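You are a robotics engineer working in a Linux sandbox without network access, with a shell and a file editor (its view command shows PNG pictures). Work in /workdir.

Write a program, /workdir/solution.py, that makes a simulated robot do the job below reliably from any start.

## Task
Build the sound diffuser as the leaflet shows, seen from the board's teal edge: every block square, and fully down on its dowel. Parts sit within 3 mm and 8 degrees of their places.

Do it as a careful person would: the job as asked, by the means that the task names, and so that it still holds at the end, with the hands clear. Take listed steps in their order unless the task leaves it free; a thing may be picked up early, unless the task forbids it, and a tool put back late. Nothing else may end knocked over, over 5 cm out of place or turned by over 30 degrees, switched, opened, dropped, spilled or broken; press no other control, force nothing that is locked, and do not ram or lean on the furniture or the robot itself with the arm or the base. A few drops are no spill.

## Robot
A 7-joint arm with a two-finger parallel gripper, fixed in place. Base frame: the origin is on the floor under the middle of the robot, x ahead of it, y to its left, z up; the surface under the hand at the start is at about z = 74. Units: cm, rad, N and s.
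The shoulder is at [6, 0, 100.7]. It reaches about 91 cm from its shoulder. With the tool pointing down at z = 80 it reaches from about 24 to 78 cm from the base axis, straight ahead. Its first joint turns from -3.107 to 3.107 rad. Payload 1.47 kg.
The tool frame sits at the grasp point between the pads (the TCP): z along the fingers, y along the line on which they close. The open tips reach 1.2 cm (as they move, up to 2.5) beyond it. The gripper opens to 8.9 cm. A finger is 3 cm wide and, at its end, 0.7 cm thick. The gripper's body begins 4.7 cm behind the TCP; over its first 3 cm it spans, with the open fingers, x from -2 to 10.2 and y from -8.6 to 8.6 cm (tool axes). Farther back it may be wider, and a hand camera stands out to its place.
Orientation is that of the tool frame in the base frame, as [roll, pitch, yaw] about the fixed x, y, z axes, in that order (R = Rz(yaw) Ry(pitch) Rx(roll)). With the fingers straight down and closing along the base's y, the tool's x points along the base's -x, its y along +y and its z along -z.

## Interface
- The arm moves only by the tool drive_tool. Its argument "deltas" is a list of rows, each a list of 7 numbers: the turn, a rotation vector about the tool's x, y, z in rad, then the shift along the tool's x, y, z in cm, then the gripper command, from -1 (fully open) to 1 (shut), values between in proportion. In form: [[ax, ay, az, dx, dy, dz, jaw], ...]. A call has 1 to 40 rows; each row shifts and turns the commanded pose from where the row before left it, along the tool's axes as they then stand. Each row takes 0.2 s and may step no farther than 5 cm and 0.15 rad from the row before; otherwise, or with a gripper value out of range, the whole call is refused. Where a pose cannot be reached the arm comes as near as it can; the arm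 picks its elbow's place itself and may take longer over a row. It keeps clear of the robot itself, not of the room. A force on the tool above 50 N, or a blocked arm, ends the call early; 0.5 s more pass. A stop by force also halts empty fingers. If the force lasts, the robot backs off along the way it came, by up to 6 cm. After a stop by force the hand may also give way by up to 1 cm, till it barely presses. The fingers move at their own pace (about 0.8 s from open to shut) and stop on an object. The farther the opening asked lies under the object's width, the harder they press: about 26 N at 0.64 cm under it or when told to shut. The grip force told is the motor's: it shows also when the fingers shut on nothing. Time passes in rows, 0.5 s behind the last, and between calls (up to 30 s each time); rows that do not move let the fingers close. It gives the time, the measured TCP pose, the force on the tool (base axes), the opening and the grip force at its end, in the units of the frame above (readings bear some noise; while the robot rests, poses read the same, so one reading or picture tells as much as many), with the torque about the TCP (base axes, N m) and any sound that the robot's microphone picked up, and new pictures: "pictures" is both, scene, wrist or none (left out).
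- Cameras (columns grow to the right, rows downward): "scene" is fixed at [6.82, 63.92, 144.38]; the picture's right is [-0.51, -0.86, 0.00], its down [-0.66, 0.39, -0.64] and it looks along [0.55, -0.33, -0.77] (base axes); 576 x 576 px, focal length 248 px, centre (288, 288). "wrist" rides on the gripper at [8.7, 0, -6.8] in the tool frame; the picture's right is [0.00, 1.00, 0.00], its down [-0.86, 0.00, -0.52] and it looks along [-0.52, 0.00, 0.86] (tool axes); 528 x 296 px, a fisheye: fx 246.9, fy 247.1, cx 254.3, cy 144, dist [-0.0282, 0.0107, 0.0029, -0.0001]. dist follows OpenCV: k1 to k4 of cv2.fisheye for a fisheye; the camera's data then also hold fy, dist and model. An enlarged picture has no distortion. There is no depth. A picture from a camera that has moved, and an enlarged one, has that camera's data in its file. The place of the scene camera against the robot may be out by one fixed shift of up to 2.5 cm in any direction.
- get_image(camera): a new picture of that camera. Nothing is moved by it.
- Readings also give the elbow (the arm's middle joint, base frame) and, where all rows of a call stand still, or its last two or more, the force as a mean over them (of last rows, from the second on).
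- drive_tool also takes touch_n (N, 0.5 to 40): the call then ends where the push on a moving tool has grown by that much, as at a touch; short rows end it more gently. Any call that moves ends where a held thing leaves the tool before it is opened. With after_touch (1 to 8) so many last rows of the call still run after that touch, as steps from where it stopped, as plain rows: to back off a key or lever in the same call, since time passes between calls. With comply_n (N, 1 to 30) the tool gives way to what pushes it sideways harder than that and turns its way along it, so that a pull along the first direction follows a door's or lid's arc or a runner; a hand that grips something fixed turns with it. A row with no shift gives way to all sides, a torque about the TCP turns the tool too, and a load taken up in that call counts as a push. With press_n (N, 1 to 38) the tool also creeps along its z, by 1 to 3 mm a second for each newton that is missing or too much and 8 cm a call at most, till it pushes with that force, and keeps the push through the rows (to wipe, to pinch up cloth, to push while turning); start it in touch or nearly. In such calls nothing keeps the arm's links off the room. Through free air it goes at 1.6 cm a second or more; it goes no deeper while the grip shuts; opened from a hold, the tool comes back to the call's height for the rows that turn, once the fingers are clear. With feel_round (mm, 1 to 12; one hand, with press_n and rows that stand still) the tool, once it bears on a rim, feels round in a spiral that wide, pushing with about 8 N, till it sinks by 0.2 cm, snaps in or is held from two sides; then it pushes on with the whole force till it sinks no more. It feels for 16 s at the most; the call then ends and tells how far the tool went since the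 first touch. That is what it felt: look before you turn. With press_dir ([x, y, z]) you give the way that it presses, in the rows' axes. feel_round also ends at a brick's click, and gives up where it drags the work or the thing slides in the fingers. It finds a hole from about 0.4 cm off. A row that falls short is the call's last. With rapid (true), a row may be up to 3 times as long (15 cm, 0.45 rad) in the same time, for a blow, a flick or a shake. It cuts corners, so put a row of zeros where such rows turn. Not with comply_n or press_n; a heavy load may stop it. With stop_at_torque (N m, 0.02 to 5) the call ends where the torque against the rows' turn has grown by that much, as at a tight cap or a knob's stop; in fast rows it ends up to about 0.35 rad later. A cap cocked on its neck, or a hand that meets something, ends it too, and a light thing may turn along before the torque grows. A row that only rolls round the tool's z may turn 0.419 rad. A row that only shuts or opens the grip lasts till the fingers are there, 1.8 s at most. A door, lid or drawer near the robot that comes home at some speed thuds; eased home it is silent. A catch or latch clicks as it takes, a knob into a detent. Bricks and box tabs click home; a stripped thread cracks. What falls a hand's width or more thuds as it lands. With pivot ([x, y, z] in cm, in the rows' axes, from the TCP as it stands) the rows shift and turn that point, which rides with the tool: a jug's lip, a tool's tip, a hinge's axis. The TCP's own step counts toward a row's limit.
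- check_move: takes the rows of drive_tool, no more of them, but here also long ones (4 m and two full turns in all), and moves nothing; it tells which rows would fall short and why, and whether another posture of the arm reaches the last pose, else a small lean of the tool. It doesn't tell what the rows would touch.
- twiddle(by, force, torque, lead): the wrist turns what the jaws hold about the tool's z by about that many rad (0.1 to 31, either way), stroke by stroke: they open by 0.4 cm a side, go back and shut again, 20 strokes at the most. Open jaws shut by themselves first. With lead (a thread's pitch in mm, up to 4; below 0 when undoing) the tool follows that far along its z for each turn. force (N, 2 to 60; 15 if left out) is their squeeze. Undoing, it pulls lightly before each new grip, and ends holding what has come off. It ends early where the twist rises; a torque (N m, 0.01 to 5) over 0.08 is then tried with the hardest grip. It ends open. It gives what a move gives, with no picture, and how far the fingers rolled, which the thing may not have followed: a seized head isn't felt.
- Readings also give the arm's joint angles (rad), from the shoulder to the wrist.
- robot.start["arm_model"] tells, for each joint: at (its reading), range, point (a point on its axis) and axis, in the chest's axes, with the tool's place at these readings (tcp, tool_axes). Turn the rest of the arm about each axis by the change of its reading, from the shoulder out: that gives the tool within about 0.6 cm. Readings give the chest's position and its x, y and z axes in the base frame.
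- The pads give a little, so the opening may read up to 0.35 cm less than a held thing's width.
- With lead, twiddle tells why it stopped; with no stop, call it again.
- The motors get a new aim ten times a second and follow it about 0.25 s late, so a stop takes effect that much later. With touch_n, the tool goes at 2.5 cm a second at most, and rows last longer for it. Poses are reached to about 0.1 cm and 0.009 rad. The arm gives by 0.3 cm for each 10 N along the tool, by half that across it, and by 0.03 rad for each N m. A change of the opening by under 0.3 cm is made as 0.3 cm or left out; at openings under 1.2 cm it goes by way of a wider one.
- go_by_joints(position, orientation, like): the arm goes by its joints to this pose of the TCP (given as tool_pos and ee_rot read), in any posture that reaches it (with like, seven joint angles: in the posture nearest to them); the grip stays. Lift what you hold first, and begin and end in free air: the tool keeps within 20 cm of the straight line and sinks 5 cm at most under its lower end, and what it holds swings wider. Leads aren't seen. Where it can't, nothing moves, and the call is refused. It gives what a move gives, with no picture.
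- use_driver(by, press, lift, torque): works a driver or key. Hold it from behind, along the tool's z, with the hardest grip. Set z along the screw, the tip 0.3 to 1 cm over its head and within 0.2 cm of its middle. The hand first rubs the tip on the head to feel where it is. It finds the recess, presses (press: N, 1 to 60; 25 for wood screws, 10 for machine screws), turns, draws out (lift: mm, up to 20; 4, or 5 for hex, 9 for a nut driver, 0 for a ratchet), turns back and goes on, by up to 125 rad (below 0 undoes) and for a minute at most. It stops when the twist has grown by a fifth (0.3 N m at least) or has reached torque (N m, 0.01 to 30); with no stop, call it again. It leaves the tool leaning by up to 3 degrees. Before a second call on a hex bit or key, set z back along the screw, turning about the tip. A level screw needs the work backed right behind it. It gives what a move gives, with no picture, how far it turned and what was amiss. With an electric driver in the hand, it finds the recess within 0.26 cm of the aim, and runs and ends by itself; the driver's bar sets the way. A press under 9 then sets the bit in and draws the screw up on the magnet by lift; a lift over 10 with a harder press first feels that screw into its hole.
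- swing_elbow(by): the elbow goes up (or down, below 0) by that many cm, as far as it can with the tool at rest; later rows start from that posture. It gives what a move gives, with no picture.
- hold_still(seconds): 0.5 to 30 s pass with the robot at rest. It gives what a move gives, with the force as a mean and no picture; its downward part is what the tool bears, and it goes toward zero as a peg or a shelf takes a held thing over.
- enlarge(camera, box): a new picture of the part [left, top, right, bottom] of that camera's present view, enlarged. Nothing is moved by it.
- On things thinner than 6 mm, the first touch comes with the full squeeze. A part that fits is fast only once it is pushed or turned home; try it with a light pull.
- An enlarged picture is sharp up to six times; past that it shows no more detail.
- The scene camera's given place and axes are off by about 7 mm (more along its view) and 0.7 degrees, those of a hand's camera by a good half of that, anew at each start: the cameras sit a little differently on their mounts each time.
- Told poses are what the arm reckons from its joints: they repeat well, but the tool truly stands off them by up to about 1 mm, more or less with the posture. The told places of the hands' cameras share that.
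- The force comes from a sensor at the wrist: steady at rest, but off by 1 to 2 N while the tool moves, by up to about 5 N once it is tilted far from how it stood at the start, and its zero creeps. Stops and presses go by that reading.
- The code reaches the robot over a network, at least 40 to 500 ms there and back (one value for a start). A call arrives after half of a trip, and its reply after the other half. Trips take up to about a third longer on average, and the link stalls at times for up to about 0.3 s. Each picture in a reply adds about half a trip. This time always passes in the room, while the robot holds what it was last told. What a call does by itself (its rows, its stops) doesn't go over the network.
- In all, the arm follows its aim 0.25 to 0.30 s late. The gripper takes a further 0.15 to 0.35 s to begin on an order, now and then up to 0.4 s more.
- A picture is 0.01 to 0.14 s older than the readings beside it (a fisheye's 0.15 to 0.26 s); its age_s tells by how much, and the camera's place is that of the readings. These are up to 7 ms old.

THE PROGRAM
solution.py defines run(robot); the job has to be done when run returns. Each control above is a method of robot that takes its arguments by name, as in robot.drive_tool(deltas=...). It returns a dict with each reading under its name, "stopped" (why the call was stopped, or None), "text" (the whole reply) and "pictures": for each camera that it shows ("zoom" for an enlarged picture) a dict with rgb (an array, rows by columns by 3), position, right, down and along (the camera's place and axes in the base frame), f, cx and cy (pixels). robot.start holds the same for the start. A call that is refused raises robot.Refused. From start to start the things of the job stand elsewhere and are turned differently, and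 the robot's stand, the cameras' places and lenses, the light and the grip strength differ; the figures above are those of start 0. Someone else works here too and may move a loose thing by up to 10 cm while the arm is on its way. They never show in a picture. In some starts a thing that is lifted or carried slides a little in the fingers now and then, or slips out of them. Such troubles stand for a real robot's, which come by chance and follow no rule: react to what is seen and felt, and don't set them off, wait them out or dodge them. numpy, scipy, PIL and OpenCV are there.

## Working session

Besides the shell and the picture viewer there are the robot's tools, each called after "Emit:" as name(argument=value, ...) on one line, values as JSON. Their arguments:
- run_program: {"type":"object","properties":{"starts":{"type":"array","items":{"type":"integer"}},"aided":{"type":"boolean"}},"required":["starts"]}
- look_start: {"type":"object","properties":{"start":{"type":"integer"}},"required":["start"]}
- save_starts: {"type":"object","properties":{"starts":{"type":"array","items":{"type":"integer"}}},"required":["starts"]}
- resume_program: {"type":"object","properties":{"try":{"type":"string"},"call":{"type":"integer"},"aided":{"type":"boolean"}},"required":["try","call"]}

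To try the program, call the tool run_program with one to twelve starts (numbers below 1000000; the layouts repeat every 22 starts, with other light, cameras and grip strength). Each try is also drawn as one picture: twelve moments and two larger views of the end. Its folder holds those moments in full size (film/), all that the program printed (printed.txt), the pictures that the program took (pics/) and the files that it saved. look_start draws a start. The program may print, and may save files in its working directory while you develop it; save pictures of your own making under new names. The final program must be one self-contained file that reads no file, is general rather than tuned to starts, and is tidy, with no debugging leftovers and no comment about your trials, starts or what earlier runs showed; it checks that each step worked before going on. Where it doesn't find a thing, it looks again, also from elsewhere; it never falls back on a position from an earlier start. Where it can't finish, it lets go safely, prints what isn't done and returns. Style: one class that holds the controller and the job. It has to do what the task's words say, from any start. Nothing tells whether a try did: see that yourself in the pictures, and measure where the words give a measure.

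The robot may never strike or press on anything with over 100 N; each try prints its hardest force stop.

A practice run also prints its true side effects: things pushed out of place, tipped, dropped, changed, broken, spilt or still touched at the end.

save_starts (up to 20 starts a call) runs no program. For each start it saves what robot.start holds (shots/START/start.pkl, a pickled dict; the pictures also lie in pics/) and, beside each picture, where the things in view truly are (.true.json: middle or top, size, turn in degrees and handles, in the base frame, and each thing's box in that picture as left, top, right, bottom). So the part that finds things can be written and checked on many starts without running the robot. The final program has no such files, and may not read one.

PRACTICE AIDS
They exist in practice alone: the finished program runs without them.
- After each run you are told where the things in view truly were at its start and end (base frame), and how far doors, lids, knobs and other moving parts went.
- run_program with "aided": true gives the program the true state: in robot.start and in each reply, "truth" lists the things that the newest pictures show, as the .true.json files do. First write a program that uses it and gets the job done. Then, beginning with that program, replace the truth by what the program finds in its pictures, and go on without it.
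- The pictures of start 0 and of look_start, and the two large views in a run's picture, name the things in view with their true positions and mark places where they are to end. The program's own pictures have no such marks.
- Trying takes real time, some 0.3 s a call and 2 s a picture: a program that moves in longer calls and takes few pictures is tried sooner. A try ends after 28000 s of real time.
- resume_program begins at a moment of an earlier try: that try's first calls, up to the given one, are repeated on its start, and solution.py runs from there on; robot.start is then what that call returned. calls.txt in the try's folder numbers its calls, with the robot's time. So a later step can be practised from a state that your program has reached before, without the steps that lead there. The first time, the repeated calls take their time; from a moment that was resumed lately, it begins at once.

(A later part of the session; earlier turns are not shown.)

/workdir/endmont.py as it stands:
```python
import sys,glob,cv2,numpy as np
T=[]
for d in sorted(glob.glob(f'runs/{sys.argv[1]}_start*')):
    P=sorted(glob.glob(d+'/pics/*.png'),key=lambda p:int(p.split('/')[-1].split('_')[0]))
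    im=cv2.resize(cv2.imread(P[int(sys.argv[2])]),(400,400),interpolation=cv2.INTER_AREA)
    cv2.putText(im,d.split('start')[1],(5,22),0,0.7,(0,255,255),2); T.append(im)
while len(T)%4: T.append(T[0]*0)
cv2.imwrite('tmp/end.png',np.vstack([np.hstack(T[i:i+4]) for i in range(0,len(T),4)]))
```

View /workdir/tmp/leaf.png

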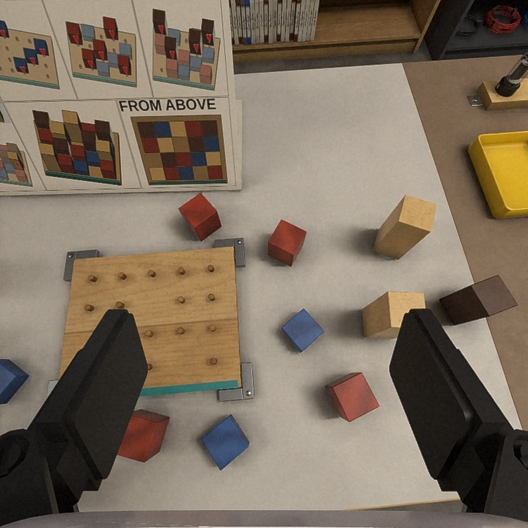

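Emit:
run_program(starts=[311,312,313,314,315,316,317,318,319,320,321,322])

```text
start 311: the program ran to its end; ended at 1107 s after 614 calls; force stops 0; side effects: none; picture: runs/031_start311/film.png
truly, at the start (base frame, cm): medium diffuser block middle [54.1, 19.6, 77.8], turned -81.0 degrees; short diffuser block middle [71.8, 22.0, 75.3], turned -34.0 degrees; tall diffuser block middle [70.8, 32.8, 79.1], turned 56.0 degrees; low diffuser block middle [40.5, -5.3, 76.5], turned -174.0 degrees; medium diffuser block middle [45.9, 41.8, 77.8], turned 148.0 degrees; low diffuser block middle [38.5, -12.2, 76.5], turned 171.0 degrees; tall diffuser block middle [68.7, -22.5, 79.1], turned -49.0 degrees; medium diffuser block middle [37.3, -44.5, 77.8], turned 73.0 degrees; short diffuser block middle [49.3, -29.1, 75.3], turned 139.0 degrees; medium diffuser block middle [43.7, 29.3, 77.8], turned 90.0 degrees; low diffuser block middle [51.0, -37.0, 76.5], turned 132.0 degrees; short diffuser block middle [69.9, 5.5, 75.3], turned 9.0 degrees; tall diffuser block middle [71.2, -3.5, 79.1], turned 4.0 degrees; tall diffuser block middle [42.3, 21.6, 79.1], turned 152.0 degrees; low diffuser block middle [59.4, 25.6, 76.5], turned 2.0 degrees; short diffuser block middle [60.2, 35.2, 75.3], turned 58.0 degrees
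truly, at the end (base frame, cm): medium diffuser block middle [62.2, 9.2, 79.3], turned -90.0 degrees; short diffuser block middle [58.1, -7.4, 76.8], turned 180.0 degrees; tall diffuser block middle [49.8, 9.2, 80.6], turned 0.0 degrees; low diffuser block middle [49.8, 5.0, 78.0], turned 180.0 degrees; medium diffuser block middle [62.2, -7.4, 79.3], turned 90.0 degrees; low diffuser block middle [49.7, -7.4, 78.0], turned -178.0 degrees; tall diffuser block middle [58.0, 5.0, 80.6], turned 0.0 degrees; medium diffuser block middle [58.0, -3.3, 79.3], turned 90.0 degrees; short diffuser block middle [62.2, 5.0, 76.8], turned 180.0 degrees; medium diffuser block middle [53.9, 5.0, 79.3], turned 0.0 degrees; low diffuser block middle [58.0, 9.2, 78.0], turned -180.0 degrees; short diffuser block middle [49.8, 0.9, 76.8], turned -91.0 degrees; tall diffuser block middle [62.2, 0.9, 80.6], turned 0.0 degrees; tall diffuser block middle [53.9, -7.4, 80.6], turned 90.0 degrees; low diffuser block middle [53.9, 0.9, 78.0], turned -90.0 degrees; short diffuser block middle [53.9, -3.3, 76.8], turned 0.0 degrees
Looking again: a block is not where it was.
The diffuser is built.

start 312: the program ran to its end; ended at 981 s after 578 calls; force stops 0; side effects: none; picture: runs/031_start312/film.png
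truly, at the start (base frame, cm): medium diffuser block middle [3.7, 49.7, 77.8], turned -12.0 degrees; short diffuser block middle [6.4, 60.1, 75.3], turned 25.0 degrees; tall diffuser block middle [25.1, 31.2, 79.1], turned 91.0 degrees; low diffuser block middle [60.3, 21.6, 76.5], turned 180.0 degrees; medium diffuser block middle [30.8, 48.6, 77.8], turned -41.0 degrees; low diffuser block middle [59.1, 12.3, 76.5], turned 110.0 degrees; tall diffuser block middle [55.3, 3.6, 79.1], turned -14.0 degrees; medium diffuser block middle [71.6, 16.3, 77.8], turned -46.0 degrees; short diffuser block middle [78.3, 7.8, 75.3], turned 87.0 degrees; medium diffuser block middle [18.4, 46.3, 77.8], turned 57.0 degrees; low diffuser block middle [33.8, 21.2, 76.5], turned 177.0 degrees; short diffuser block middle [24.0, 55.5, 75.3], turned 99.0 degrees; tall diffuser block middle [79.3, 18.2, 79.1], turned -87.0 degrees; tall diffuser block middle [14.0, 57.3, 79.1], turned 30.0 degrees; low diffuser block middle [40.6, 60.6, 76.5], turned 74.0 degrees; short diffuser block middle [10.7, 41.7, 75.3], turned 77.0 degrees
truly, at the end (base frame, cm): medium diffuser block middle [41.0, 47.2, 79.3], turned -45.0 degrees; short diffuser block middle [43.9, 32.5, 76.8], turned -45.0 degrees; tall diffuser block middle [41.0, 41.3, 80.6], turned 45.0 degrees; low diffuser block middle [41.0, 35.4, 78.0], turned -135.0 degrees; medium diffuser block middle [38.1, 38.3, 79.3], turned -45.0 degrees; low diffuser block middle [49.8, 38.4, 78.0], turned 135.0 degrees; tall diffuser block middle [46.8, 41.3, 80.6], turned 45.0 degrees; medium diffuser block middle [46.8, 35.4, 79.3], turned -45.0 degrees; short diffuser block middle [38.1, 32.5, 76.8], turned 135.0 degrees; medium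 diffuser block middle [52.7, 35.4, 79.3], turned 45.0 degrees; low diffuser block middle [35.1, 35.4, 78.0], turned -135.0 degrees; short diffuser block middle [49.8, 32.5, 76.8], turned 135.0 degrees; tall diffuser block middle [32.2, 38.3, 80.6], turned -45.0 degrees; tall diffuser block middle [46.8, 29.6, 80.6], turned -45.0 degrees; low diffuser block middle [38.0, 44.2, 78.0], turned 45.0 degrees; short diffuser block middle [43.9, 44.2, 76.8], turned 45.0 degrees
The diffuser is built.

start 313: the program ran to its end; ended at 1175 s after 650 calls; force stops 0; side effects: none; picture: runs/031_start313/film.png
truly, at the start (base frame, cm): medium diffuser block middle [33.0, 56.8, 77.8], turned 168.0 degrees; short diffuser block middle [17.4, 59.9, 75.3], turned 127.0 degrees; tall diffuser block middle [24.1, 48.6, 79.1], turned -126.0 degrees; low diffuser block middle [45.4, 20.5, 76.5], turned -12.0 degrees; medium diffuser block middle [37.2, 25.5, 77.8], turned 7.0 degrees; low diffuser block middle [73.0, -1.4, 76.5], turned 89.0 degrees; tall diffuser block middle [58.7, 1.7, 79.1], turned 53.0 degrees; medium diffuser block middle [79.5, 16.8, 77.8], turned -150.0 degrees; short diffuser block middle [85.5, 9.4, 75.3], turned 125.0 degrees; medium diffuser block middle [26.4, 37.3, 77.8], turned -57.0 degrees; low diffuser block middle [59.0, 12.9, 76.5], turned -19.0 degrees; short diffuser block middle [43.5, 46.8, 75.3], turned 83.0 degrees; tall diffuser block middle [68.5, 22.7, 79.1], turned 74.0 degrees; tall diffuser block middle [24.9, 69.6, 79.1], turned 83.0 degrees; low diffuser block middle [41.7, 66.4, 76.5], turned 65.0 degrees; short diffuser block middle [12.4, 48.5, 75.3], turned 67.0 degrees
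truly, at the end (base frame, cm): medium diffuser block middle [51.6, 43.6, 79.3], turned 135.0 degrees; short diffuser block middle [54.6, 40.7, 76.8], turned 45.0 degrees; tall diffuser block middle [57.5, 37.8, 80.6], turned -135.0 degrees; low diffuser block middle [51.6, 31.9, 78.0], turned 45.0 degrees; medium diffuser block middle [63.3, 31.9, 79.3], turned 45.0 degrees; low diffuser block middle [60.4, 34.8, 78.0], turned 135.0 degrees; tall diffuser block middle [57.5, 26.0, 80.6], turned 135.0 degrees; medium diffuser block middle [48.7, 34.8, 79.3], turned -135.0 degrees; short diffuser block middle [48.7, 28.9, 76.8], turned -136.0 degrees; medium diffuser block middle [57.5, 31.9, 79.3], turned -45.0 degrees; low diffuser block middle [48.7, 40.7, 78.0], turned -45.0 degrees; short diffuser block middle [54.5, 29.0, 76.8], turned 135.0 degrees; tall diffuser block middle [51.6, 37.8, 80.6], turned 135.0 degrees; tall diffuser block middle [42.8, 34.8, 80.6], turned 45.0 degrees; low diffuser block middle [54.6, 23.1, 78.0], turned 135.0 degrees; short diffuser block middle [60.4, 29.0, 76.8], turned 135.0 degrees
Looking again: a block slipped out of the fingers.
The diffuser is built.

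start 314: the program ran to its end; ended at 1519 s after 768 calls; force stops 0; side effects: none; picture: runs/031_start314/film.png
truly, at the start (base frame, cm): medium diffuser block middle [18.6, 40.7, 77.8], turned 66.0 degrees; short diffuser block middle [39.1, 57.4, 75.3], turned -130.0 degrees; tall diffuser block middle [53.1, 48.6, 79.1], turned 68.0 degrees; low diffuser block middle [64.8, -6.8, 76.5], turned -121.0 degrees; medium diffuser block middle [35.2, 49.4, 77.8], turned -26.0 degrees; low diffuser block middle [81.4, -1.8, 76.5], turned -152.0 degrees; tall diffuser block middle [49.4, 11.9, 79.1], turned 73.0 degrees; medium diffuser block middle [63.3, 8.8, 77.8], turned 130.0 degrees; short diffuser block middle [88.3, 10.5, 75.3], turned 114.0 degrees; medium diffuser block middle [40.0, 67.4, 77.8], turned 72.0 degrees; short diffuser block middle [30.7, 32.2, 75.3], turned 52.0 degrees; tall diffuser block middle [40.7, 19.3, 79.1], turned 173.0 degrees; tall diffuser block middle [12.8, 49.2, 79.1], turned 170.0 degrees; low diffuser block middle [45.7, 45.4, 76.5], turned 88.0 degrees; short diffuser block middle [28.7, 43.3, 75.3], turned 65.0 degrees; low diffuser block middle [61.4, 44.5, 76.5], turned -175.0 degrees
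truly, at the end (base frame, cm): medium diffuser block middle [67.0, 28.3, 79.3], turned 45.0 degrees; short diffuser block middle [64.0, 25.3, 76.8], turned -135.0 degrees; tall diffuser block middle [55.2, 34.1, 80.6], turned 45.0 degrees; low diffuser block middle [64.0, 31.2, 78.0], turned 45.0 degrees; medium diffuser block middle [55.2, 40.0, 79.3], turned -45.0 degrees; low diffuser block middle [49.4, 28.3, 78.0], turned -135.0 degrees; tall diffuser block middle [61.1, 22.4, 80.6], turned 135.0 degrees; medium diffuser block middle [61.1, 28.3, 79.3], turned 135.0 degrees; short diffuser block middle [52.3, 25.3, 76.8], turned 136.0 degrees; medium diffuser block middle [52.3, 31.2, 79.3], turned 45.0 degrees; low diffuser block middle [58.1, 19.5, 78.0], turned -135.0 degrees; short diffuser block middle [58.1, 37.0, 76.8], turned 45.0 degrees; tall diffuser block middle [46.4, 31.2, 80.6], turned -135.0 degrees; tall diffuser block middle [61.1, 34.1, 80.6], turned 135.0 degrees; low diffuser block middle [55.2, 28.3, 78.0], turned -45.0 degrees; short diffuser block middle [58.2, 25.3, 76.8], turned 45.0 degrees
Looking again: a block is not where it was.
Looking again: a block slipped out of the fingers.
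Looking again: a block slipped out of the fingers.
The diffuser is built.

start 315: the program ran to its end; ended at 1046 s after 540 calls; force stops 0; side effects: none; picture: runs/031_start315/film.png
truly, at the start (base frame, cm): medium diffuser block middle [37.2, 42.6, 77.8], turned -60.0 degrees; short diffuser block middle [69.8, 37.4, 75.3], turned -115.0 degrees; tall diffuser block middle [61.9, 27.2, 79.1], turned 84.0 degrees; low diffuser block middle [68.9, -23.7, 76.5], turned -105.0 degrees; medium diffuser block middle [33.4, 21.4, 77.8], turned 129.0 degrees; low diffuser block middle [49.5, -23.8, 76.5], turned 166.0 degrees; tall diffuser block middle [37.4, -24.9, 79.1], turned -45.0 degrees; medium diffuser block middle [36.5, 1.1, 77.8], turned 160.0 degrees; short diffuser block middle [35.4, -32.7, 75.3], turned -175.0 degrees; medium diffuser block middle [59.4, 40.1, 77.8], turned -43.0 degrees; low diffuser block middle [52.0, -32.7, 76.5], turned -72.0 degrees; short diffuser block middle [35.2, 34.9, 75.3], turned -25.0 degrees; tall diffuser block middle [58.8, -17.0, 79.1], turned 32.0 degrees; tall diffuser block middle [73.2, 44.7, 79.1], turned -62.0 degrees; low diffuser block middle [47.7, 44.6, 76.5], turned -71.0 degrees; short diffuser block middle [49.5, 28.7, 75.3], turned 24.0 degrees
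truly, at the end (base frame, cm): medium diffuser block middle [49.0, 10.1, 79.3], turned -90.0 degrees; short diffuser block middle [44.9, 5.9, 76.8], turned -90.0 degrees; tall diffuser block middle [53.2, 10.1, 80.6], turned 90.0 degrees; low diffuser block middle [57.3, 1.8, 78.0], turned -90.0 degrees; medium diffuser block middle [57.3, 14.2, 79.3], turned 90.0 degrees; low diffuser block middle [53.2, 14.2, 78.0], turned 179.0 degrees; tall diffuser block middle [57.3, 5.9, 80.6], turned 0.0 degrees; medium diffuser block middle [53.2, 1.8, 79.3], turned 180.0 degrees; short diffuser block middle [49.0, 1.8, 76.8], turned -90.0 degrees; medium diffuser block middle [57.3, -2.4, 79.3], turned -90.0 degrees; low diffuser block middle [44.9, 10.1, 78.0], turned 0.0 degrees; short diffuser block middle [53.2, -2.4, 76.8], turned -90.0 degrees; tall diffuser block middle [49.0, -2.4, 80.6], turned 90.0 degrees; tall diffuser block middle [44.9, 14.2, 80.6], turned -90.0 degrees; low diffuser block middle [49.0, 5.9, 78.0], turned -90.0 degrees; short diffuser block middle [57.3, 10.1, 76.8], turned 0.0 degrees
The diffuser is built.

start 316: the program ran to its end; ended at 1056 s after 585 calls; force stops 0; side effects: none; picture: runs/031_start316/film.png
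truly, at the start (base frame, cm): medium diffuser block middle [30.6, 57.7, 77.8], turned -61.0 degrees; short diffuser block middle [20.6, 39.0, 75.3], turned 127.0 degrees; tall diffuser block middle [36.2, 17.0, 79.1], turned -111.0 degrees; low diffuser block middle [48.8, 3.9, 76.5], turned 172.0 degrees; medium diffuser block middle [37.8, 66.7, 77.8], turned -158.0 degrees; low diffuser block middle [69.8, -8.3, 76.5], turned 156.0 degrees; tall diffuser block middle [78.2, 8.7, 79.1], turned -44.0 degrees; medium diffuser block middle [57.2, -0.9, 77.8], turned 77.0 degrees; short diffuser block middle [63.7, 14.6, 75.3], turned -178.0 degrees; medium diffuser block middle [27.5, 25.0, 77.8], turned 70.0 degrees; low diffuser block middle [67.3, -16.3, 76.5], turned -145.0 degrees; short diffuser block middle [20.6, 49.3, 75.3], turned 21.0 degrees; tall diffuser block middle [78.4, -4.8, 79.1], turned 38.0 degrees; tall diffuser block middle [32.3, 37.9, 79.1], turned 150.0 degrees; low diffuser block middle [37.6, 45.3, 76.5], turned -59.0 degrees; short diffuser block middle [45.4, 53.6, 75.3], turned 36.0 degrees
truly, at the end (base frame, cm): medium diffuser block middle [54.0, 28.3, 79.3], turned -44.0 degrees; short diffuser block middle [51.1, 25.3, 76.8], turned 135.0 degrees; tall diffuser block middle [48.2, 34.1, 80.6], turned -135.0 degrees; low diffuser block middle [57.0, 31.2, 78.0], turned -135.0 degrees; medium diffuser block middle [45.2, 31.2, 79.3], turned -135.0 degrees; low diffuser block middle [42.3, 28.2, 78.0], turned -134.0 degrees; tall diffuser block middle [54.0, 22.4, 80.6], turned -45.0 degrees; medium diffuser block middle [48.2, 40.0, 79.3], turned 136.0 degrees; short diffuser block middle [51.1, 37.1, 76.8], turned -134.0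 degrees; medium diffuser block middle [59.9, 28.3, 79.3], turned 45.0 degrees; low diffuser block middle [48.2, 28.2, 78.0], turned -135.0 degrees; short diffuser block middle [45.3, 25.3, 76.8], turned -45.0 degrees; tall diffuser block middle [39.4, 31.2, 80.6], turned 45.0 degrees; tall diffuser block middle [54.0, 34.1, 80.6], turned 135.0 degrees; low diffuser block middle [45.2, 37.0, 78.0], turned -45.0 degrees; short diffuser block middle [57.0, 25.3, 76.8], turned 45.0 degrees
The diffuser is built.

start 317: the program ran to its end; ended at 1576 s after 817 calls; force stops 0; side effects: none; picture: runs/031_start317/film.png
truly, at the start (base frame, cm): medium diffuser block middle [28.3, 69.2, 77.8], turned 20.0 degrees; short diffuser block middle [16.1, 66.9, 75.3], turned -124.0 degrees; tall diffuser block middle [2.0, 51.3, 79.1], turned -11.0 degrees; low diffuser block middle [60.3, 34.3, 76.5], turned 164.0 degrees; medium diffuser block middle [29.5, 58.1, 77.8], turned -99.0 degrees; low diffuser block middle [71.8, 23.6, 76.5], turned -20.0 degrees; tall diffuser block middle [59.1, 20.7, 79.1], turned 55.0 degrees; medium diffuser block middle [43.7, 17.9, 77.8], turned -32.0 degrees; short diffuser block middle [62.9, 9.1, 75.3], turned -163.0 degrees; medium diffuser block middle [14.2, 46.7, 77.8], turned -14.0 degrees; low diffuser block middle [49.9, 7.3, 76.5], turned 101.0 degrees; short diffuser block middle [30.0, 29.3, 75.3], turned -131.0 degrees; tall diffuser block middle [54.8, 12.4, 79.1], turned 95.0 degrees; tall diffuser block middle [35.1, 65.3, 79.1], turned -38.0 degrees; low diffuser block middle [15.8, 78.4, 76.5], turned 175.0 degrees; short diffuser block middle [20.2, 56.1, 75.3], turned -64.0 degrees
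truly, at the end (base frame, cm): medium diffuser block middle [34.6, 41.8, 79.3], turned -45.0 degrees; short diffuser block middle [40.5, 35.9, 76.8], turned 135.0 degrees; tall diffuser block middle [37.5, 44.7, 80.6], turned -45.0 degrees; low diffuser block middle [37.6, 38.9, 78.0], turned 135.0 degrees; medium diffuser block middle [49.3, 38.9, 79.3], turned -135.0 degrees; low diffuser block middle [34.6, 47.7, 78.0], turned 45.0 degrees; tall diffuser block middle [43.4, 33.0, 80.6], turned 45.0 degrees; medium diffuser block middle [43.4, 38.8, 79.3], turned -45.0 degrees; short diffuser block middle [34.6, 35.9, 76.8], turned 135.0 degrees; medium diffuser block middle [37.5, 50.6, 79.3], turned -45.0 degrees; low diffuser block middle [31.7, 38.8, 78.0], turned 135.0 degrees; short diffuser block middle [40.5, 47.7, 76.8], turned -135.0 degrees; tall diffuser block middle [43.4, 44.7, 80.6], turned 135.0 degrees; tall diffuser block middle [28.7, 41.8, 80.6], turned -45.0 degrees; low diffuser block middle [40.5, 30.0, 78.0], turned 134.0 degrees; short diffuser block middle [46.4, 35.9, 76.8], turned 135.0 degrees
Looking again: a block is not where it was.
Looking again: a block slipped out of the fingers.
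Looking again: the fingers missed a block.
The diffuser is built.

start 318: the program ran to its end; ended at 1135 s after 666 calls; force stops 0; side effects: none; picture: runs/031_start318/film.png
truly, at the start (base frame, cm): medium diffuser block middle [32.7, 29.6, 77.8], turned 126.0 degrees; short diffuser block middle [34.4, 57.4, 75.3], turned -15.0 degrees; tall diffuser block middle [52.4, 54.5, 79.1], turned 117.0 degrees; low diffuser block middle [50.1, -26.7, 76.5], turned -35.0 degrees; medium diffuser block middle [33.9, 18.9, 77.8], turned -19.0 degrees; low diffuser block middle [33.4, -12.7, 76.5], turned 112.0 degrees; tall diffuser block middle [41.8, -26.1, 79.1], turned -34.0 degrees; medium diffuser block middle [57.3, -3.5, 77.8], turned -142.0 degrees; short diffuser block middle [31.9, -1.5, 75.3], turned 171.0 degrees; medium diffuser block middle [40.1, 39.2, 77.8], turned 60.0 degrees; low diffuser block middle [44.9, -14.3, 76.5], turned -115.0 degrees; short diffuser block middle [59.8, 37.1, 75.3], turned 111.0 degrees; tall diffuser block middle [66.6, -20.0, 79.1], turned -23.0 degrees; tall diffuser block middle [77.2, 38.5, 79.1], turned 53.0 degrees; low diffuser block middle [48.5, 46.0, 76.5], turned 31.0 degrees; short diffuser block middle [51.6, 35.3, 75.3], turned 66.0 degrees
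truly, at the end (base frame, cm): medium diffuser block middle [57.3, 24.4, 79.3], turned 90.0 degrees; short diffuser block middle [57.3, 20.2, 76.8], turned -90.0 degrees; tall diffuser block middle [49.0, 7.8, 80.6], turned 90.0 degrees; low diffuser block middle [57.3, 11.9, 78.0], turned 0.0 degrees; medium diffuser block middle [53.2, 11.9, 79.3], turned -90.0 degrees; low diffuser block middle [44.9, 20.2, 78.0], turned 180.0 degrees; tall diffuser block middle [57.3, 16.0, 80.6], turned 0.0 degrees; medium diffuser block middle [49.0, 20.2, 79.3], turned -90.0 degrees; short diffuser block middle [44.9, 16.0, 76.8], turned -180.0 degrees; medium diffuser block middle [57.3, 7.8, 79.3], turned 0.0 degrees; low diffuser block middle [53.2, 24.4, 78.0], turned -90.0 degrees; short diffuser block middle [53.2, 7.7, 76.8], turned 90.0 degrees; tall diffuser block middle [53.2, 20.2, 80.6], turned 90.0 degrees; tall diffuser block middle [44.9, 24.3, 80.6], turned 0.0 degrees; low diffuser block middle [44.9, 7.7, 78.0], turned 0.0 degrees; short diffuser block middle [49.0, 11.9, 76.8], turned 0.0 degrees
Looking again: a block slipped out of the fingers.
Looking again: a block slipped out of the fingers.
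The diffuser is built.

start 319: the program ran to its end; ended at 1238 s after 653 calls; force stops 0; side effects: none; picture: runs/031_start319/film.png
truly, at the start (base frame, cm): medium diffuser block middle [45.0, 55.4, 77.8], turned 112.0 degrees; short diffuser block middle [16.9, 47.8, 75.3], turned 56.0 degrees; tall diffuser block middle [28.0, 28.4, 79.1], turned -178.0 degrees; low diffuser block middle [74.5, 2.0, 76.5], turned 159.0 degrees; medium diffuser block middle [3.7, 48.5, 77.8], turned 138.0 degrees; low diffuser block middle [65.1, 16.3, 76.5], turned -59.0 degrees; tall diffuser block middle [84.2, 1.3, 79.1], turned 160.0 degrees; medium diffuser block middle [60.8, 7.5, 77.8], turned 157.0 degrees; short diffuser block middle [66.8, -6.4, 75.3], turned 150.0 degrees; medium diffuser block middle [34.1, 49.9, 77.8], turned 7.0 degrees; low diffuser block middle [43.0, 10.2, 76.5], turned 52.0 degrees; short diffuser block middle [44.8, 71.3, 75.3], turned -12.0 degrees; tall diffuser block middle [39.8, 17.1, 79.1], turned -47.0 degrees; tall diffuser block middle [21.9, 54.4, 79.1], turned 35.0 degrees; low diffuser block middle [36.7, 60.9, 76.5], turned -126.0 degrees; short diffuser block middle [29.1, 40.7, 75.3], turned -27.0 degrees
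truly, at the end (base frame, cm): medium diffuser block middle [45.2, 31.2, 79.3], turned 45.0 degrees; short diffuser block middle [51.1, 25.4, 76.8], turned 45.0 degrees; tall diffuser block middle [54.0, 22.4, 80.6], turned 135.0 degrees; low diffuser block middle [51.1, 19.5, 78.0], turned -45.0 degrees; medium diffuser block middle [54.0, 28.3, 79.3], turned 135.0 degrees; low diffuser block middle [56.9, 31.2, 78.0], turned -44.0 degrees; tall diffuser block middle [39.3, 31.2, 80.6], turned -135.0 degrees; medium diffuser block middle [48.1, 40.0, 79.3], turned -135.0 degrees; short diffuser block middle [51.1, 37.1, 76.8], turned 135.0 degrees; medium diffuser block middle [59.9, 28.3, 79.3], turned -45.0 degrees; low diffuser block middle [45.2, 37.0, 78.0], turned 135.0 degrees; short diffuser block middle [45.2, 25.3, 76.8], turned -45.0 degrees; tall diffuser block middle [54.0, 34.1, 80.6], turned -45.0 degrees; tall diffuser block middle [48.1, 34.1, 80.6], turned 45.0 degrees; low diffuser block middle [48.1, 28.3, 78.0], turned 135.0 degrees; short diffuser block middle [56.9, 25.4, 76.8], turned -45.0 degrees
Looking again: a block slipped out of the fingers.
Looking again: a block is not where it was.
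The diffuser is built.

start 320: the program ran to its end; ended at 958 s after 542 calls; force stops 0; side effects: none; picture: runs/031_start320/film.png
truly, at the start (base frame, cm): medium diffuser block middle [15.1, 56.2, 77.8], turned -111.0 degrees; short diffuser block middle [24.1, 75.9, 75.3], turned -178.0 degrees; tall diffuser block middle [44.1, 62.5, 79.1], turned -64.0 degrees; low diffuser block middle [45.9, 13.4, 76.5], turned -54.0 degrees; medium diffuser block middle [6.7, 58.9, 77.8], turned -118.0 degrees; low diffuser block middle [31.1, 28.6, 76.5], turned -144.0 degrees; tall diffuser block middle [74.5, 13.2, 79.1], turned -4.0 degrees; medium diffuser block middle [61.4, 21.3, 77.8], turned 27.0 degrees; short diffuser block middle [58.1, 12.7, 75.3], turned -164.0 degrees; medium diffuser block middle [30.5, 43.4, 77.8], turned 166.0 degrees; low diffuser block middle [71.1, 22.6, 76.5], turned -85.0 degrees; short diffuser block middle [31.5, 67.3, 75.3], turned -177.0 degrees; tall diffuser block middle [74.9, -5.9, 79.1], turned 76.0 degrees; tall diffuser block middle [33.3, 58.9, 79.1], turned 27.0 degrees; low diffuser block middle [35.6, 48.6, 76.5], turned 14.0 degrees; short diffuser block middle [53.7, 52.0, 75.3], turned 25.0 degrees
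truly, at the end (base frame, cm): medium diffuser block middle [53.9, 35.4, 79.3], turned -135.0 degrees; short diffuser block middle [45.1, 32.5, 76.8], turned 135.0 degrees; tall diffuser block middle [39.3, 38.4, 80.6], turned -45.0 degrees; low diffuser block middle [45.1, 44.2, 78.0], turned -45.0 degrees; medium diffuser block middle [45.1, 38.3, 79.3], turned -135.0 degrees; low diffuser block middle [56.9, 38.3, 78.0], turned -135.0 degrees; tall diffuser block middle [48.1, 41.3, 80.6], turned 45.0 degrees; medium diffuser block middle [48.0, 47.1, 79.3], turned 45.0 degrees; short diffuser block middle [51.0, 44.2, 76.8], turned -45.0 degrees; medium diffuser block middle [59.8, 35.4, 79.3], turned 135.0 degrees; low diffuser block middle [42.2, 35.4, 78.0], turned -135.0 degrees; short diffuser block middle [51.0, 32.5, 76.8], turned 135.0 degrees; tall diffuser block middle [53.9, 41.3, 80.6], turned 135.0 degrees; tall diffuser block middle [53.9, 29.6, 80.6], turned 45.0 degrees; low diffuser block middle [51.0, 26.6, 78.0], turned 45.0 degrees; short diffuser block middle [56.9, 32.5, 76.8], turned 45.0 degrees
The diffuser is built.

start 321: the program ran to its end; ended at 1523 s after 693 calls; force stops 0; side effects: none; picture: runs/031_start321/film.png
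truly, at the start (base frame, cm): medium diffuser block middle [38.1, 43.1, 77.8], turned 74.0 degrees; short diffuser block middle [26.4, 63.9, 75.3], turned 135.0 degrees; tall diffuser block middle [28.8, 25.6, 79.1], turned -177.0 degrees; low diffuser block middle [73.5, 7.3, 76.5], turned 100.0 degrees; medium diffuser block middle [19.5, 53.0, 77.8], turned 111.0 degrees; low diffuser block middle [48.0, 7.3, 76.5], turned 82.0 degrees; tall diffuser block middle [85.1, 5.0, 79.1], turned -57.0 degrees; medium diffuser block middle [64.2, -8.4, 77.8], turned 109.0 degrees; short diffuser block middle [63.5, 9.0, 75.3], turned 66.0 degrees; medium diffuser block middle [30.1, 54.0, 77.8], turned 53.0 degrees; low diffuser block middle [56.3, -1.6, 76.5], turned -167.0 degrees; short diffuser block middle [29.0, 38.2, 75.3], turned 123.0 degrees; tall diffuser block middle [81.1, 12.7, 79.1], turned 155.0 degrees; tall diffuser block middle [51.2, 63.5, 79.1], turned 111.0 degrees; low diffuser block middle [46.3, 48.8, 76.5], turned 92.0 degrees; short diffuser block middle [37.8, 16.3, 75.3], turned -95.0 degrees
truly, at the end (base frame, cm): medium diffuser block middle [63.4, 24.7, 79.3], turned 45.0 degrees; short diffuser block middle [60.5, 21.8, 76.8], turned 44.0 degrees; tall diffuser block middle [57.6, 30.6, 80.6], turned 135.0 degrees; low diffuser block middle [54.6, 15.9, 78.0], turned 135.0 degrees; medium diffuser block middle [48.8, 27.7, 79.3], turned 45.0 degrees; low diffuser block middle [48.8, 33.5, 78.0], turned 135.0 degrees; tall diffuser block middle [57.6, 18.9, 80.6], turned -45.0 degrees; medium diffuser block middle [57.6, 24.7, 79.3], turned 135.0 degrees; short diffuser block middle [54.6, 21.8, 76.8], turned 45.0 degrees;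 medium diffuser block middle [51.7, 36.5, 79.3], turned 45.0 degrees; low diffuser block middle [60.5, 27.7, 78.0], turned -135.0 degrees; short diffuser block middle [48.8, 21.8, 76.8], turned 135.0 degrees; tall diffuser block middle [51.7, 30.6, 80.6], turned -136.0 degrees; tall diffuser block middle [42.9, 27.7, 80.6], turned 135.0 degrees; low diffuser block middle [51.7, 24.7, 78.0], turned 135.0 degrees; short diffuser block middle [54.6, 33.5, 76.8], turned -46.0 degrees
Looking again: a block slipped out of the fingers.
Looking again: a block slipped out of the fingers.
The diffuser is built.

start 322: the program ran to its end; ended at 1176 s after 637 calls; force stops 0; side effects: none; picture: runs/031_start322/film.png
truly, at the start (base frame, cm): medium diffuser block middle [35.1, 79.1, 77.8], turned 130.0 degrees; short diffuser block middle [11.8, 58.2, 75.3], turned 66.0 degrees; tall diffuser block middle [40.6, 57.2, 79.1], turned -130.0 degrees; low diffuser block middle [50.7, 18.5, 76.5], turned 20.0 degrees; medium diffuser block middle [24.1, 48.0, 77.8], turned -140.0 degrees; low diffuser block middle [43.5, 26.0, 76.5], turned -41.0 degrees; tall diffuser block middle [73.6, 21.7, 79.1], turned -35.0 degrees; medium diffuser block middle [74.9, 29.7, 77.8], turned -150.0 degrees; short diffuser block middle [67.5, 35.2, 75.3], turned 168.0 degrees; medium diffuser block middle [35.0, 32.0, 77.8], turned -170.0 degrees; low diffuser block middle [71.0, 3.5, 76.5], turned 83.0 degrees; short diffuser block middle [42.4, 74.1, 75.3], turned 29.0 degrees; tall diffuser block middle [59.1, 20.3, 79.1], turned 11.0 degrees; tall diffuser block middle [27.7, 66.1, 79.1], turned -8.0 degrees; low diffuser block middle [19.7, 69.4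, 76.5], turned 98.0 degrees; short diffuser block middle [31.8, 56.3, 75.3], turned 54.0 degrees
truly, at the end (base frame, cm): medium diffuser block middle [45.2, 45.3, 79.3], turned 135.0 degrees; short diffuser block middle [51.1, 51.2, 76.8], turned 45.0 degrees; tall diffuser block middle [39.4, 45.3, 80.6], turned 134.0 degrees; low diffuser block middle [51.1, 33.6, 78.0], turned 45.0 degrees; medium diffuser block middle [48.2, 54.1, 79.3], turned -45.0 degrees; low diffuser block middle [45.2, 51.2, 78.0], turned 135.0 degrees; tall diffuser block middle [54.0, 36.5, 80.6], turned -45.0 degrees; medium diffuser block middle [54.0, 42.4, 79.3], turned -135.0 degrees; short diffuser block middle [51.1, 39.5, 76.8], turned -134.0 degrees; medium diffuser block middle [59.9, 42.4, 79.3], turned -135.0 degrees; low diffuser block middle [57.0, 45.3, 78.0], turned 135.0 degrees; short diffuser block middle [45.2, 39.4, 76.8], turned -45.0 degrees; tall diffuser block middle [54.0, 48.3, 80.6], turned 45.0 degrees; tall diffuser block middle [48.2, 48.2, 80.6], turned -45.0 degrees; low diffuser block middle [48.2, 42.4, 78.0], turned -45.0 degrees; short diffuser block middle [57.0, 39.5, 76.8], turned 45.0 degrees
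Looking again: a block is not where it was.
The diffuser is built.
```

```bash
cd /workdir && python3 endmont.py 031 -3 && cmp solution.py final_030.py && cmp solution.py runs/031_start322/solution.py && grep -c "slipped" runs/03[01]_start*/printed.txt | awk -F: '{s+=$2; n+=($2>0)} END{print "slips",s,"in",n}'; cat runs/03[01]_start*/printed.txt | sort | uniq -c; grep -nE "open\(|pickle|truth|import |^class |^def run|print\(|start [0-9]|trial|debug" solution.py; grep -n "#" solution.py | sed -n 1,200p | cut -c1-150 | grep -v -- "-----"
```

```text
slips 19 in 10
      9 Looking again: a block is not where it was.
     19 Looking again: a block slipped out of the fingers.
      1 Looking again: the fingers missed a block.
     24 The diffuser is built.
6:import itertools
7:from collections import Counter
8:from contextlib import suppress
9:from types import SimpleNamespace
11:import cv2
12:import numpy as np
13:from scipy.optimize import least_squares
14:from scipy.spatial.transform import Rotation
719:class Diffuser:
1495:                print(f"Looking again: {error}.")
1512:            print("The diffuser is built.")
1515:            print(f"Not finished: {error}. Blocks still to be set: {', '.join(left) or 'none'}.")
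1519:            print(f"The hand could not be taken clear: {error}.")
1522:def run(robot):
16:# The kit. The board's frame lies on its top, amid the dowels; y points away from the teal edge.
17:HEIGHT = {"blue": 2.54, "red": 5.08, "brown": 7.62, "tan": 10.16}  # in the order of the steps
22:LEAFLET_EXTENT = np.array([[-2.82, -0.55, -1.5], [0.7, 2.0, 0.03]])  # in widths of its plan
24:# The robot and its table.
29:ARM_REACH, HAND_LENGTH, WRIST_OFFSET = 64.3, 24.7, 7.6  # shoulder to wrist, and on to the TCP
30:LEAST_REACH = 20.0  # nearer to the shoulder's axis, the wrist would meet the stand
31:STRAIGHT_ELBOW = np.array([-8.5, 0.0, -59.6])  # in the tool's frame, with the wrist straight
33:TWIST_LIMIT = 2.6  # of the hand, against the arm's bearing
34:HAND_BOXES = np.array([  # palm, body, plug box, camera and its stalk, in the tool's frame
39:# How the blocks are handled.
40:CRUISE_Z = TABLE_Z + BOARD_THICK + max(HEIGHT.values()) + 1.6  # the empty hand travels above this
41:CARRY_GAP = 2.0  # a load is carried this far above the things on its way
43:SEATED = 0.6  # a foot that bears higher than this above the board is caught on its dowel
44:LEAST_TILT, MOST_TILT = -0.52, 1.05  # of the hand near the table: a quarter turn apart
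46:# How they are looked for.
47:ANYHOW = np.eye(6)  # the ways in which a thing can move: along x, y, z and round them
49:SURE = 0.5  # the share of a block's edges and colour that the pictures have to show
50:SURE_BY_EDGES = 0.85  # with this share of its edges, a known block needn't show its colour
51:WIDE = (106, 0, 402, 296)  # the middle of the wrist camera's picture
254:    glare = 0.1 * ramp(light, -0.1, 0.15)  # the brightest faces look paler than they are
388:            continue  # the side's wood, not the top's, would make this outline
445:            if facing.min() < 0.08:  # an outline: the line of sight grazes the rounded edge
632:    return end if darker > 0.35 * facing else -end, facing  # seen aslant, a hole is less dark
728:        self.plan = {}  # the colour that belongs on each cell
729:        self.built = {}  # the block that stands on each cell
730:        self.amiss = {}  # for each of these, whether it seems to sit wrong but can't be got at
731:        self.loose = []  # the other blocks whose places are known
732:        self.load = None  # the block in the hand, with its pose in the tool's frame
734:        self.bare = None  # the outline of the part of the table that holds only the kit
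736:        self.reserved = []  # the room that a grasp needs for which blocks are being moved
737:        self.aim, self.vain = None, []  # the hand's pose at the table, and those that went amiss
745:        self.mount = np.zeros(6)  # the error in the wrist camera's given pose
922:            self.by_joints(self.pose, self.reading["joint angles"])  # takes back what was asked
968:            position, axes = self.tool_at(stage)  # in one go, the hand would swing too wide
1174:            # It hasn't slid, so its height in the fingers is known better than it is seen.
1213:        depths = {2.0: 0} if upright else {2.0: 0, 3.0: -1, 1.2: 3}  # of the tips, with their costs
1214:        offsets = [(0, 0), (0.7, 0), (-0.7, 0)]  # across the block, and along its z
1223:            misfits = [skew * UP for skew in skews]  # the closing fingers square the block
1364:        for _ in range(2):  # a sway of the arm can feel like a touch
```

View /workdir/tmp/end.png

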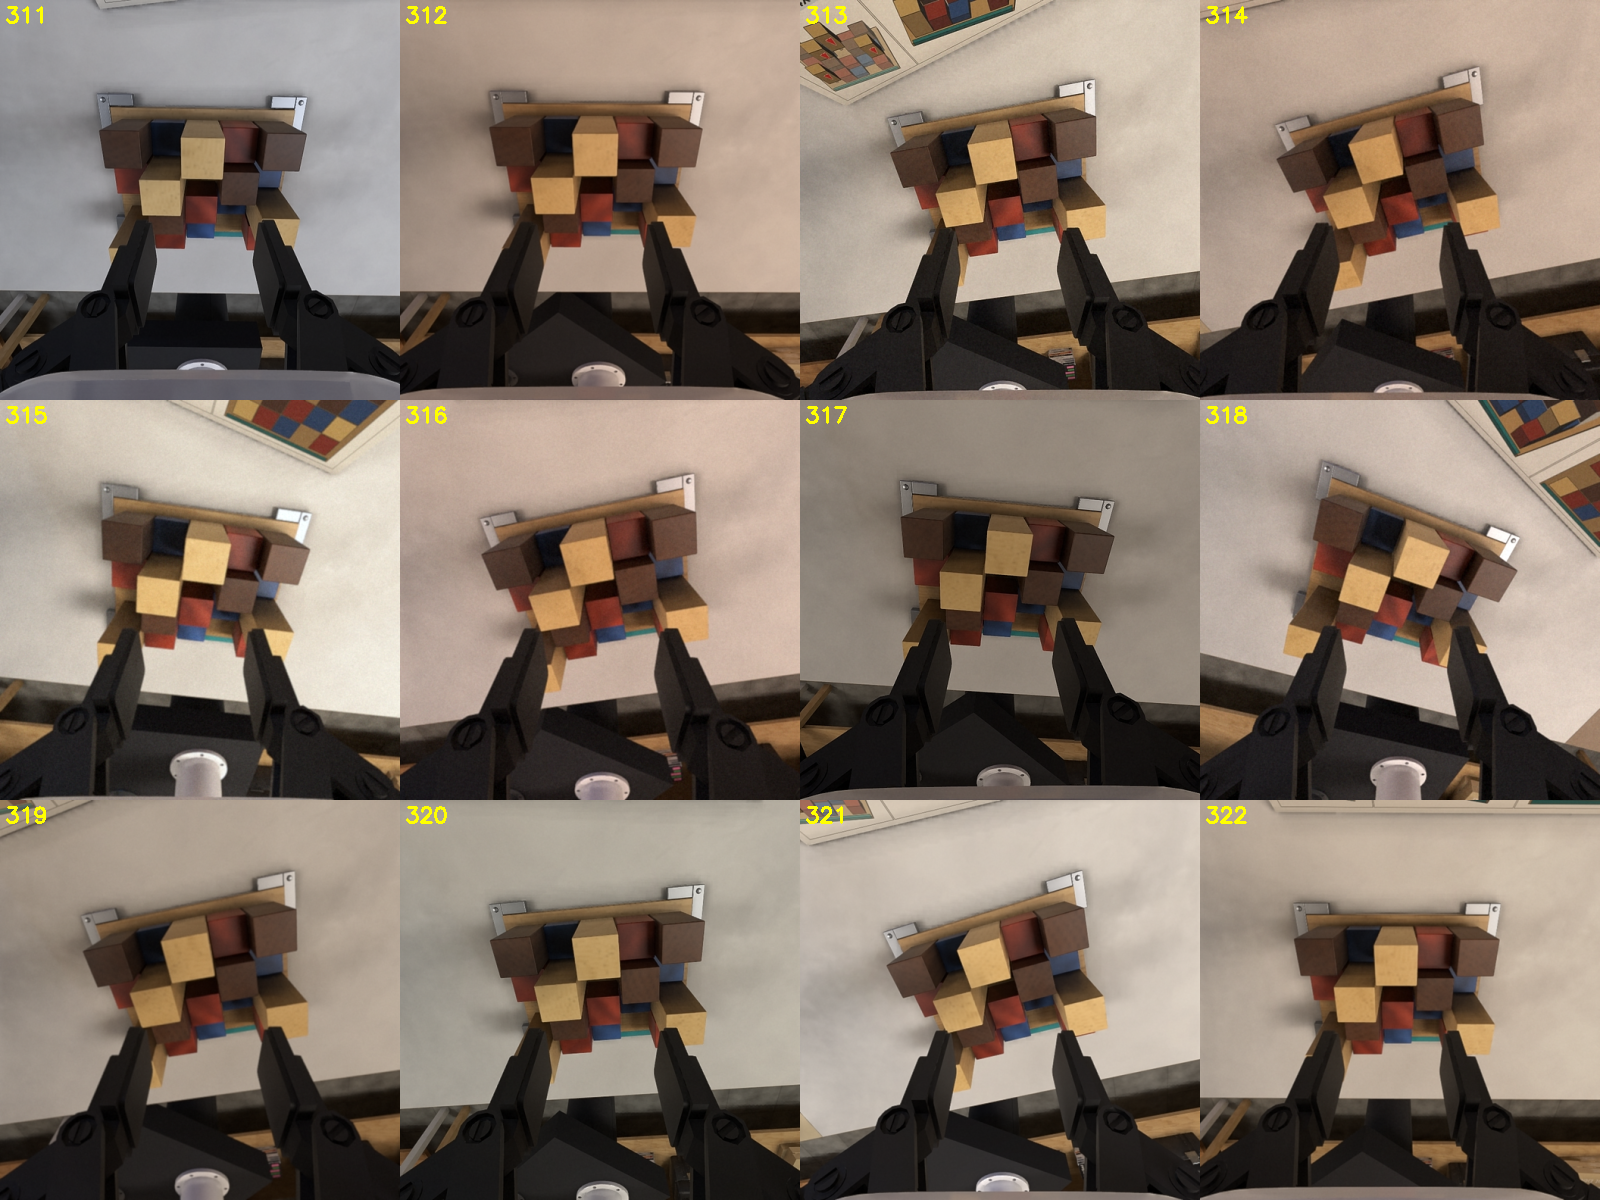

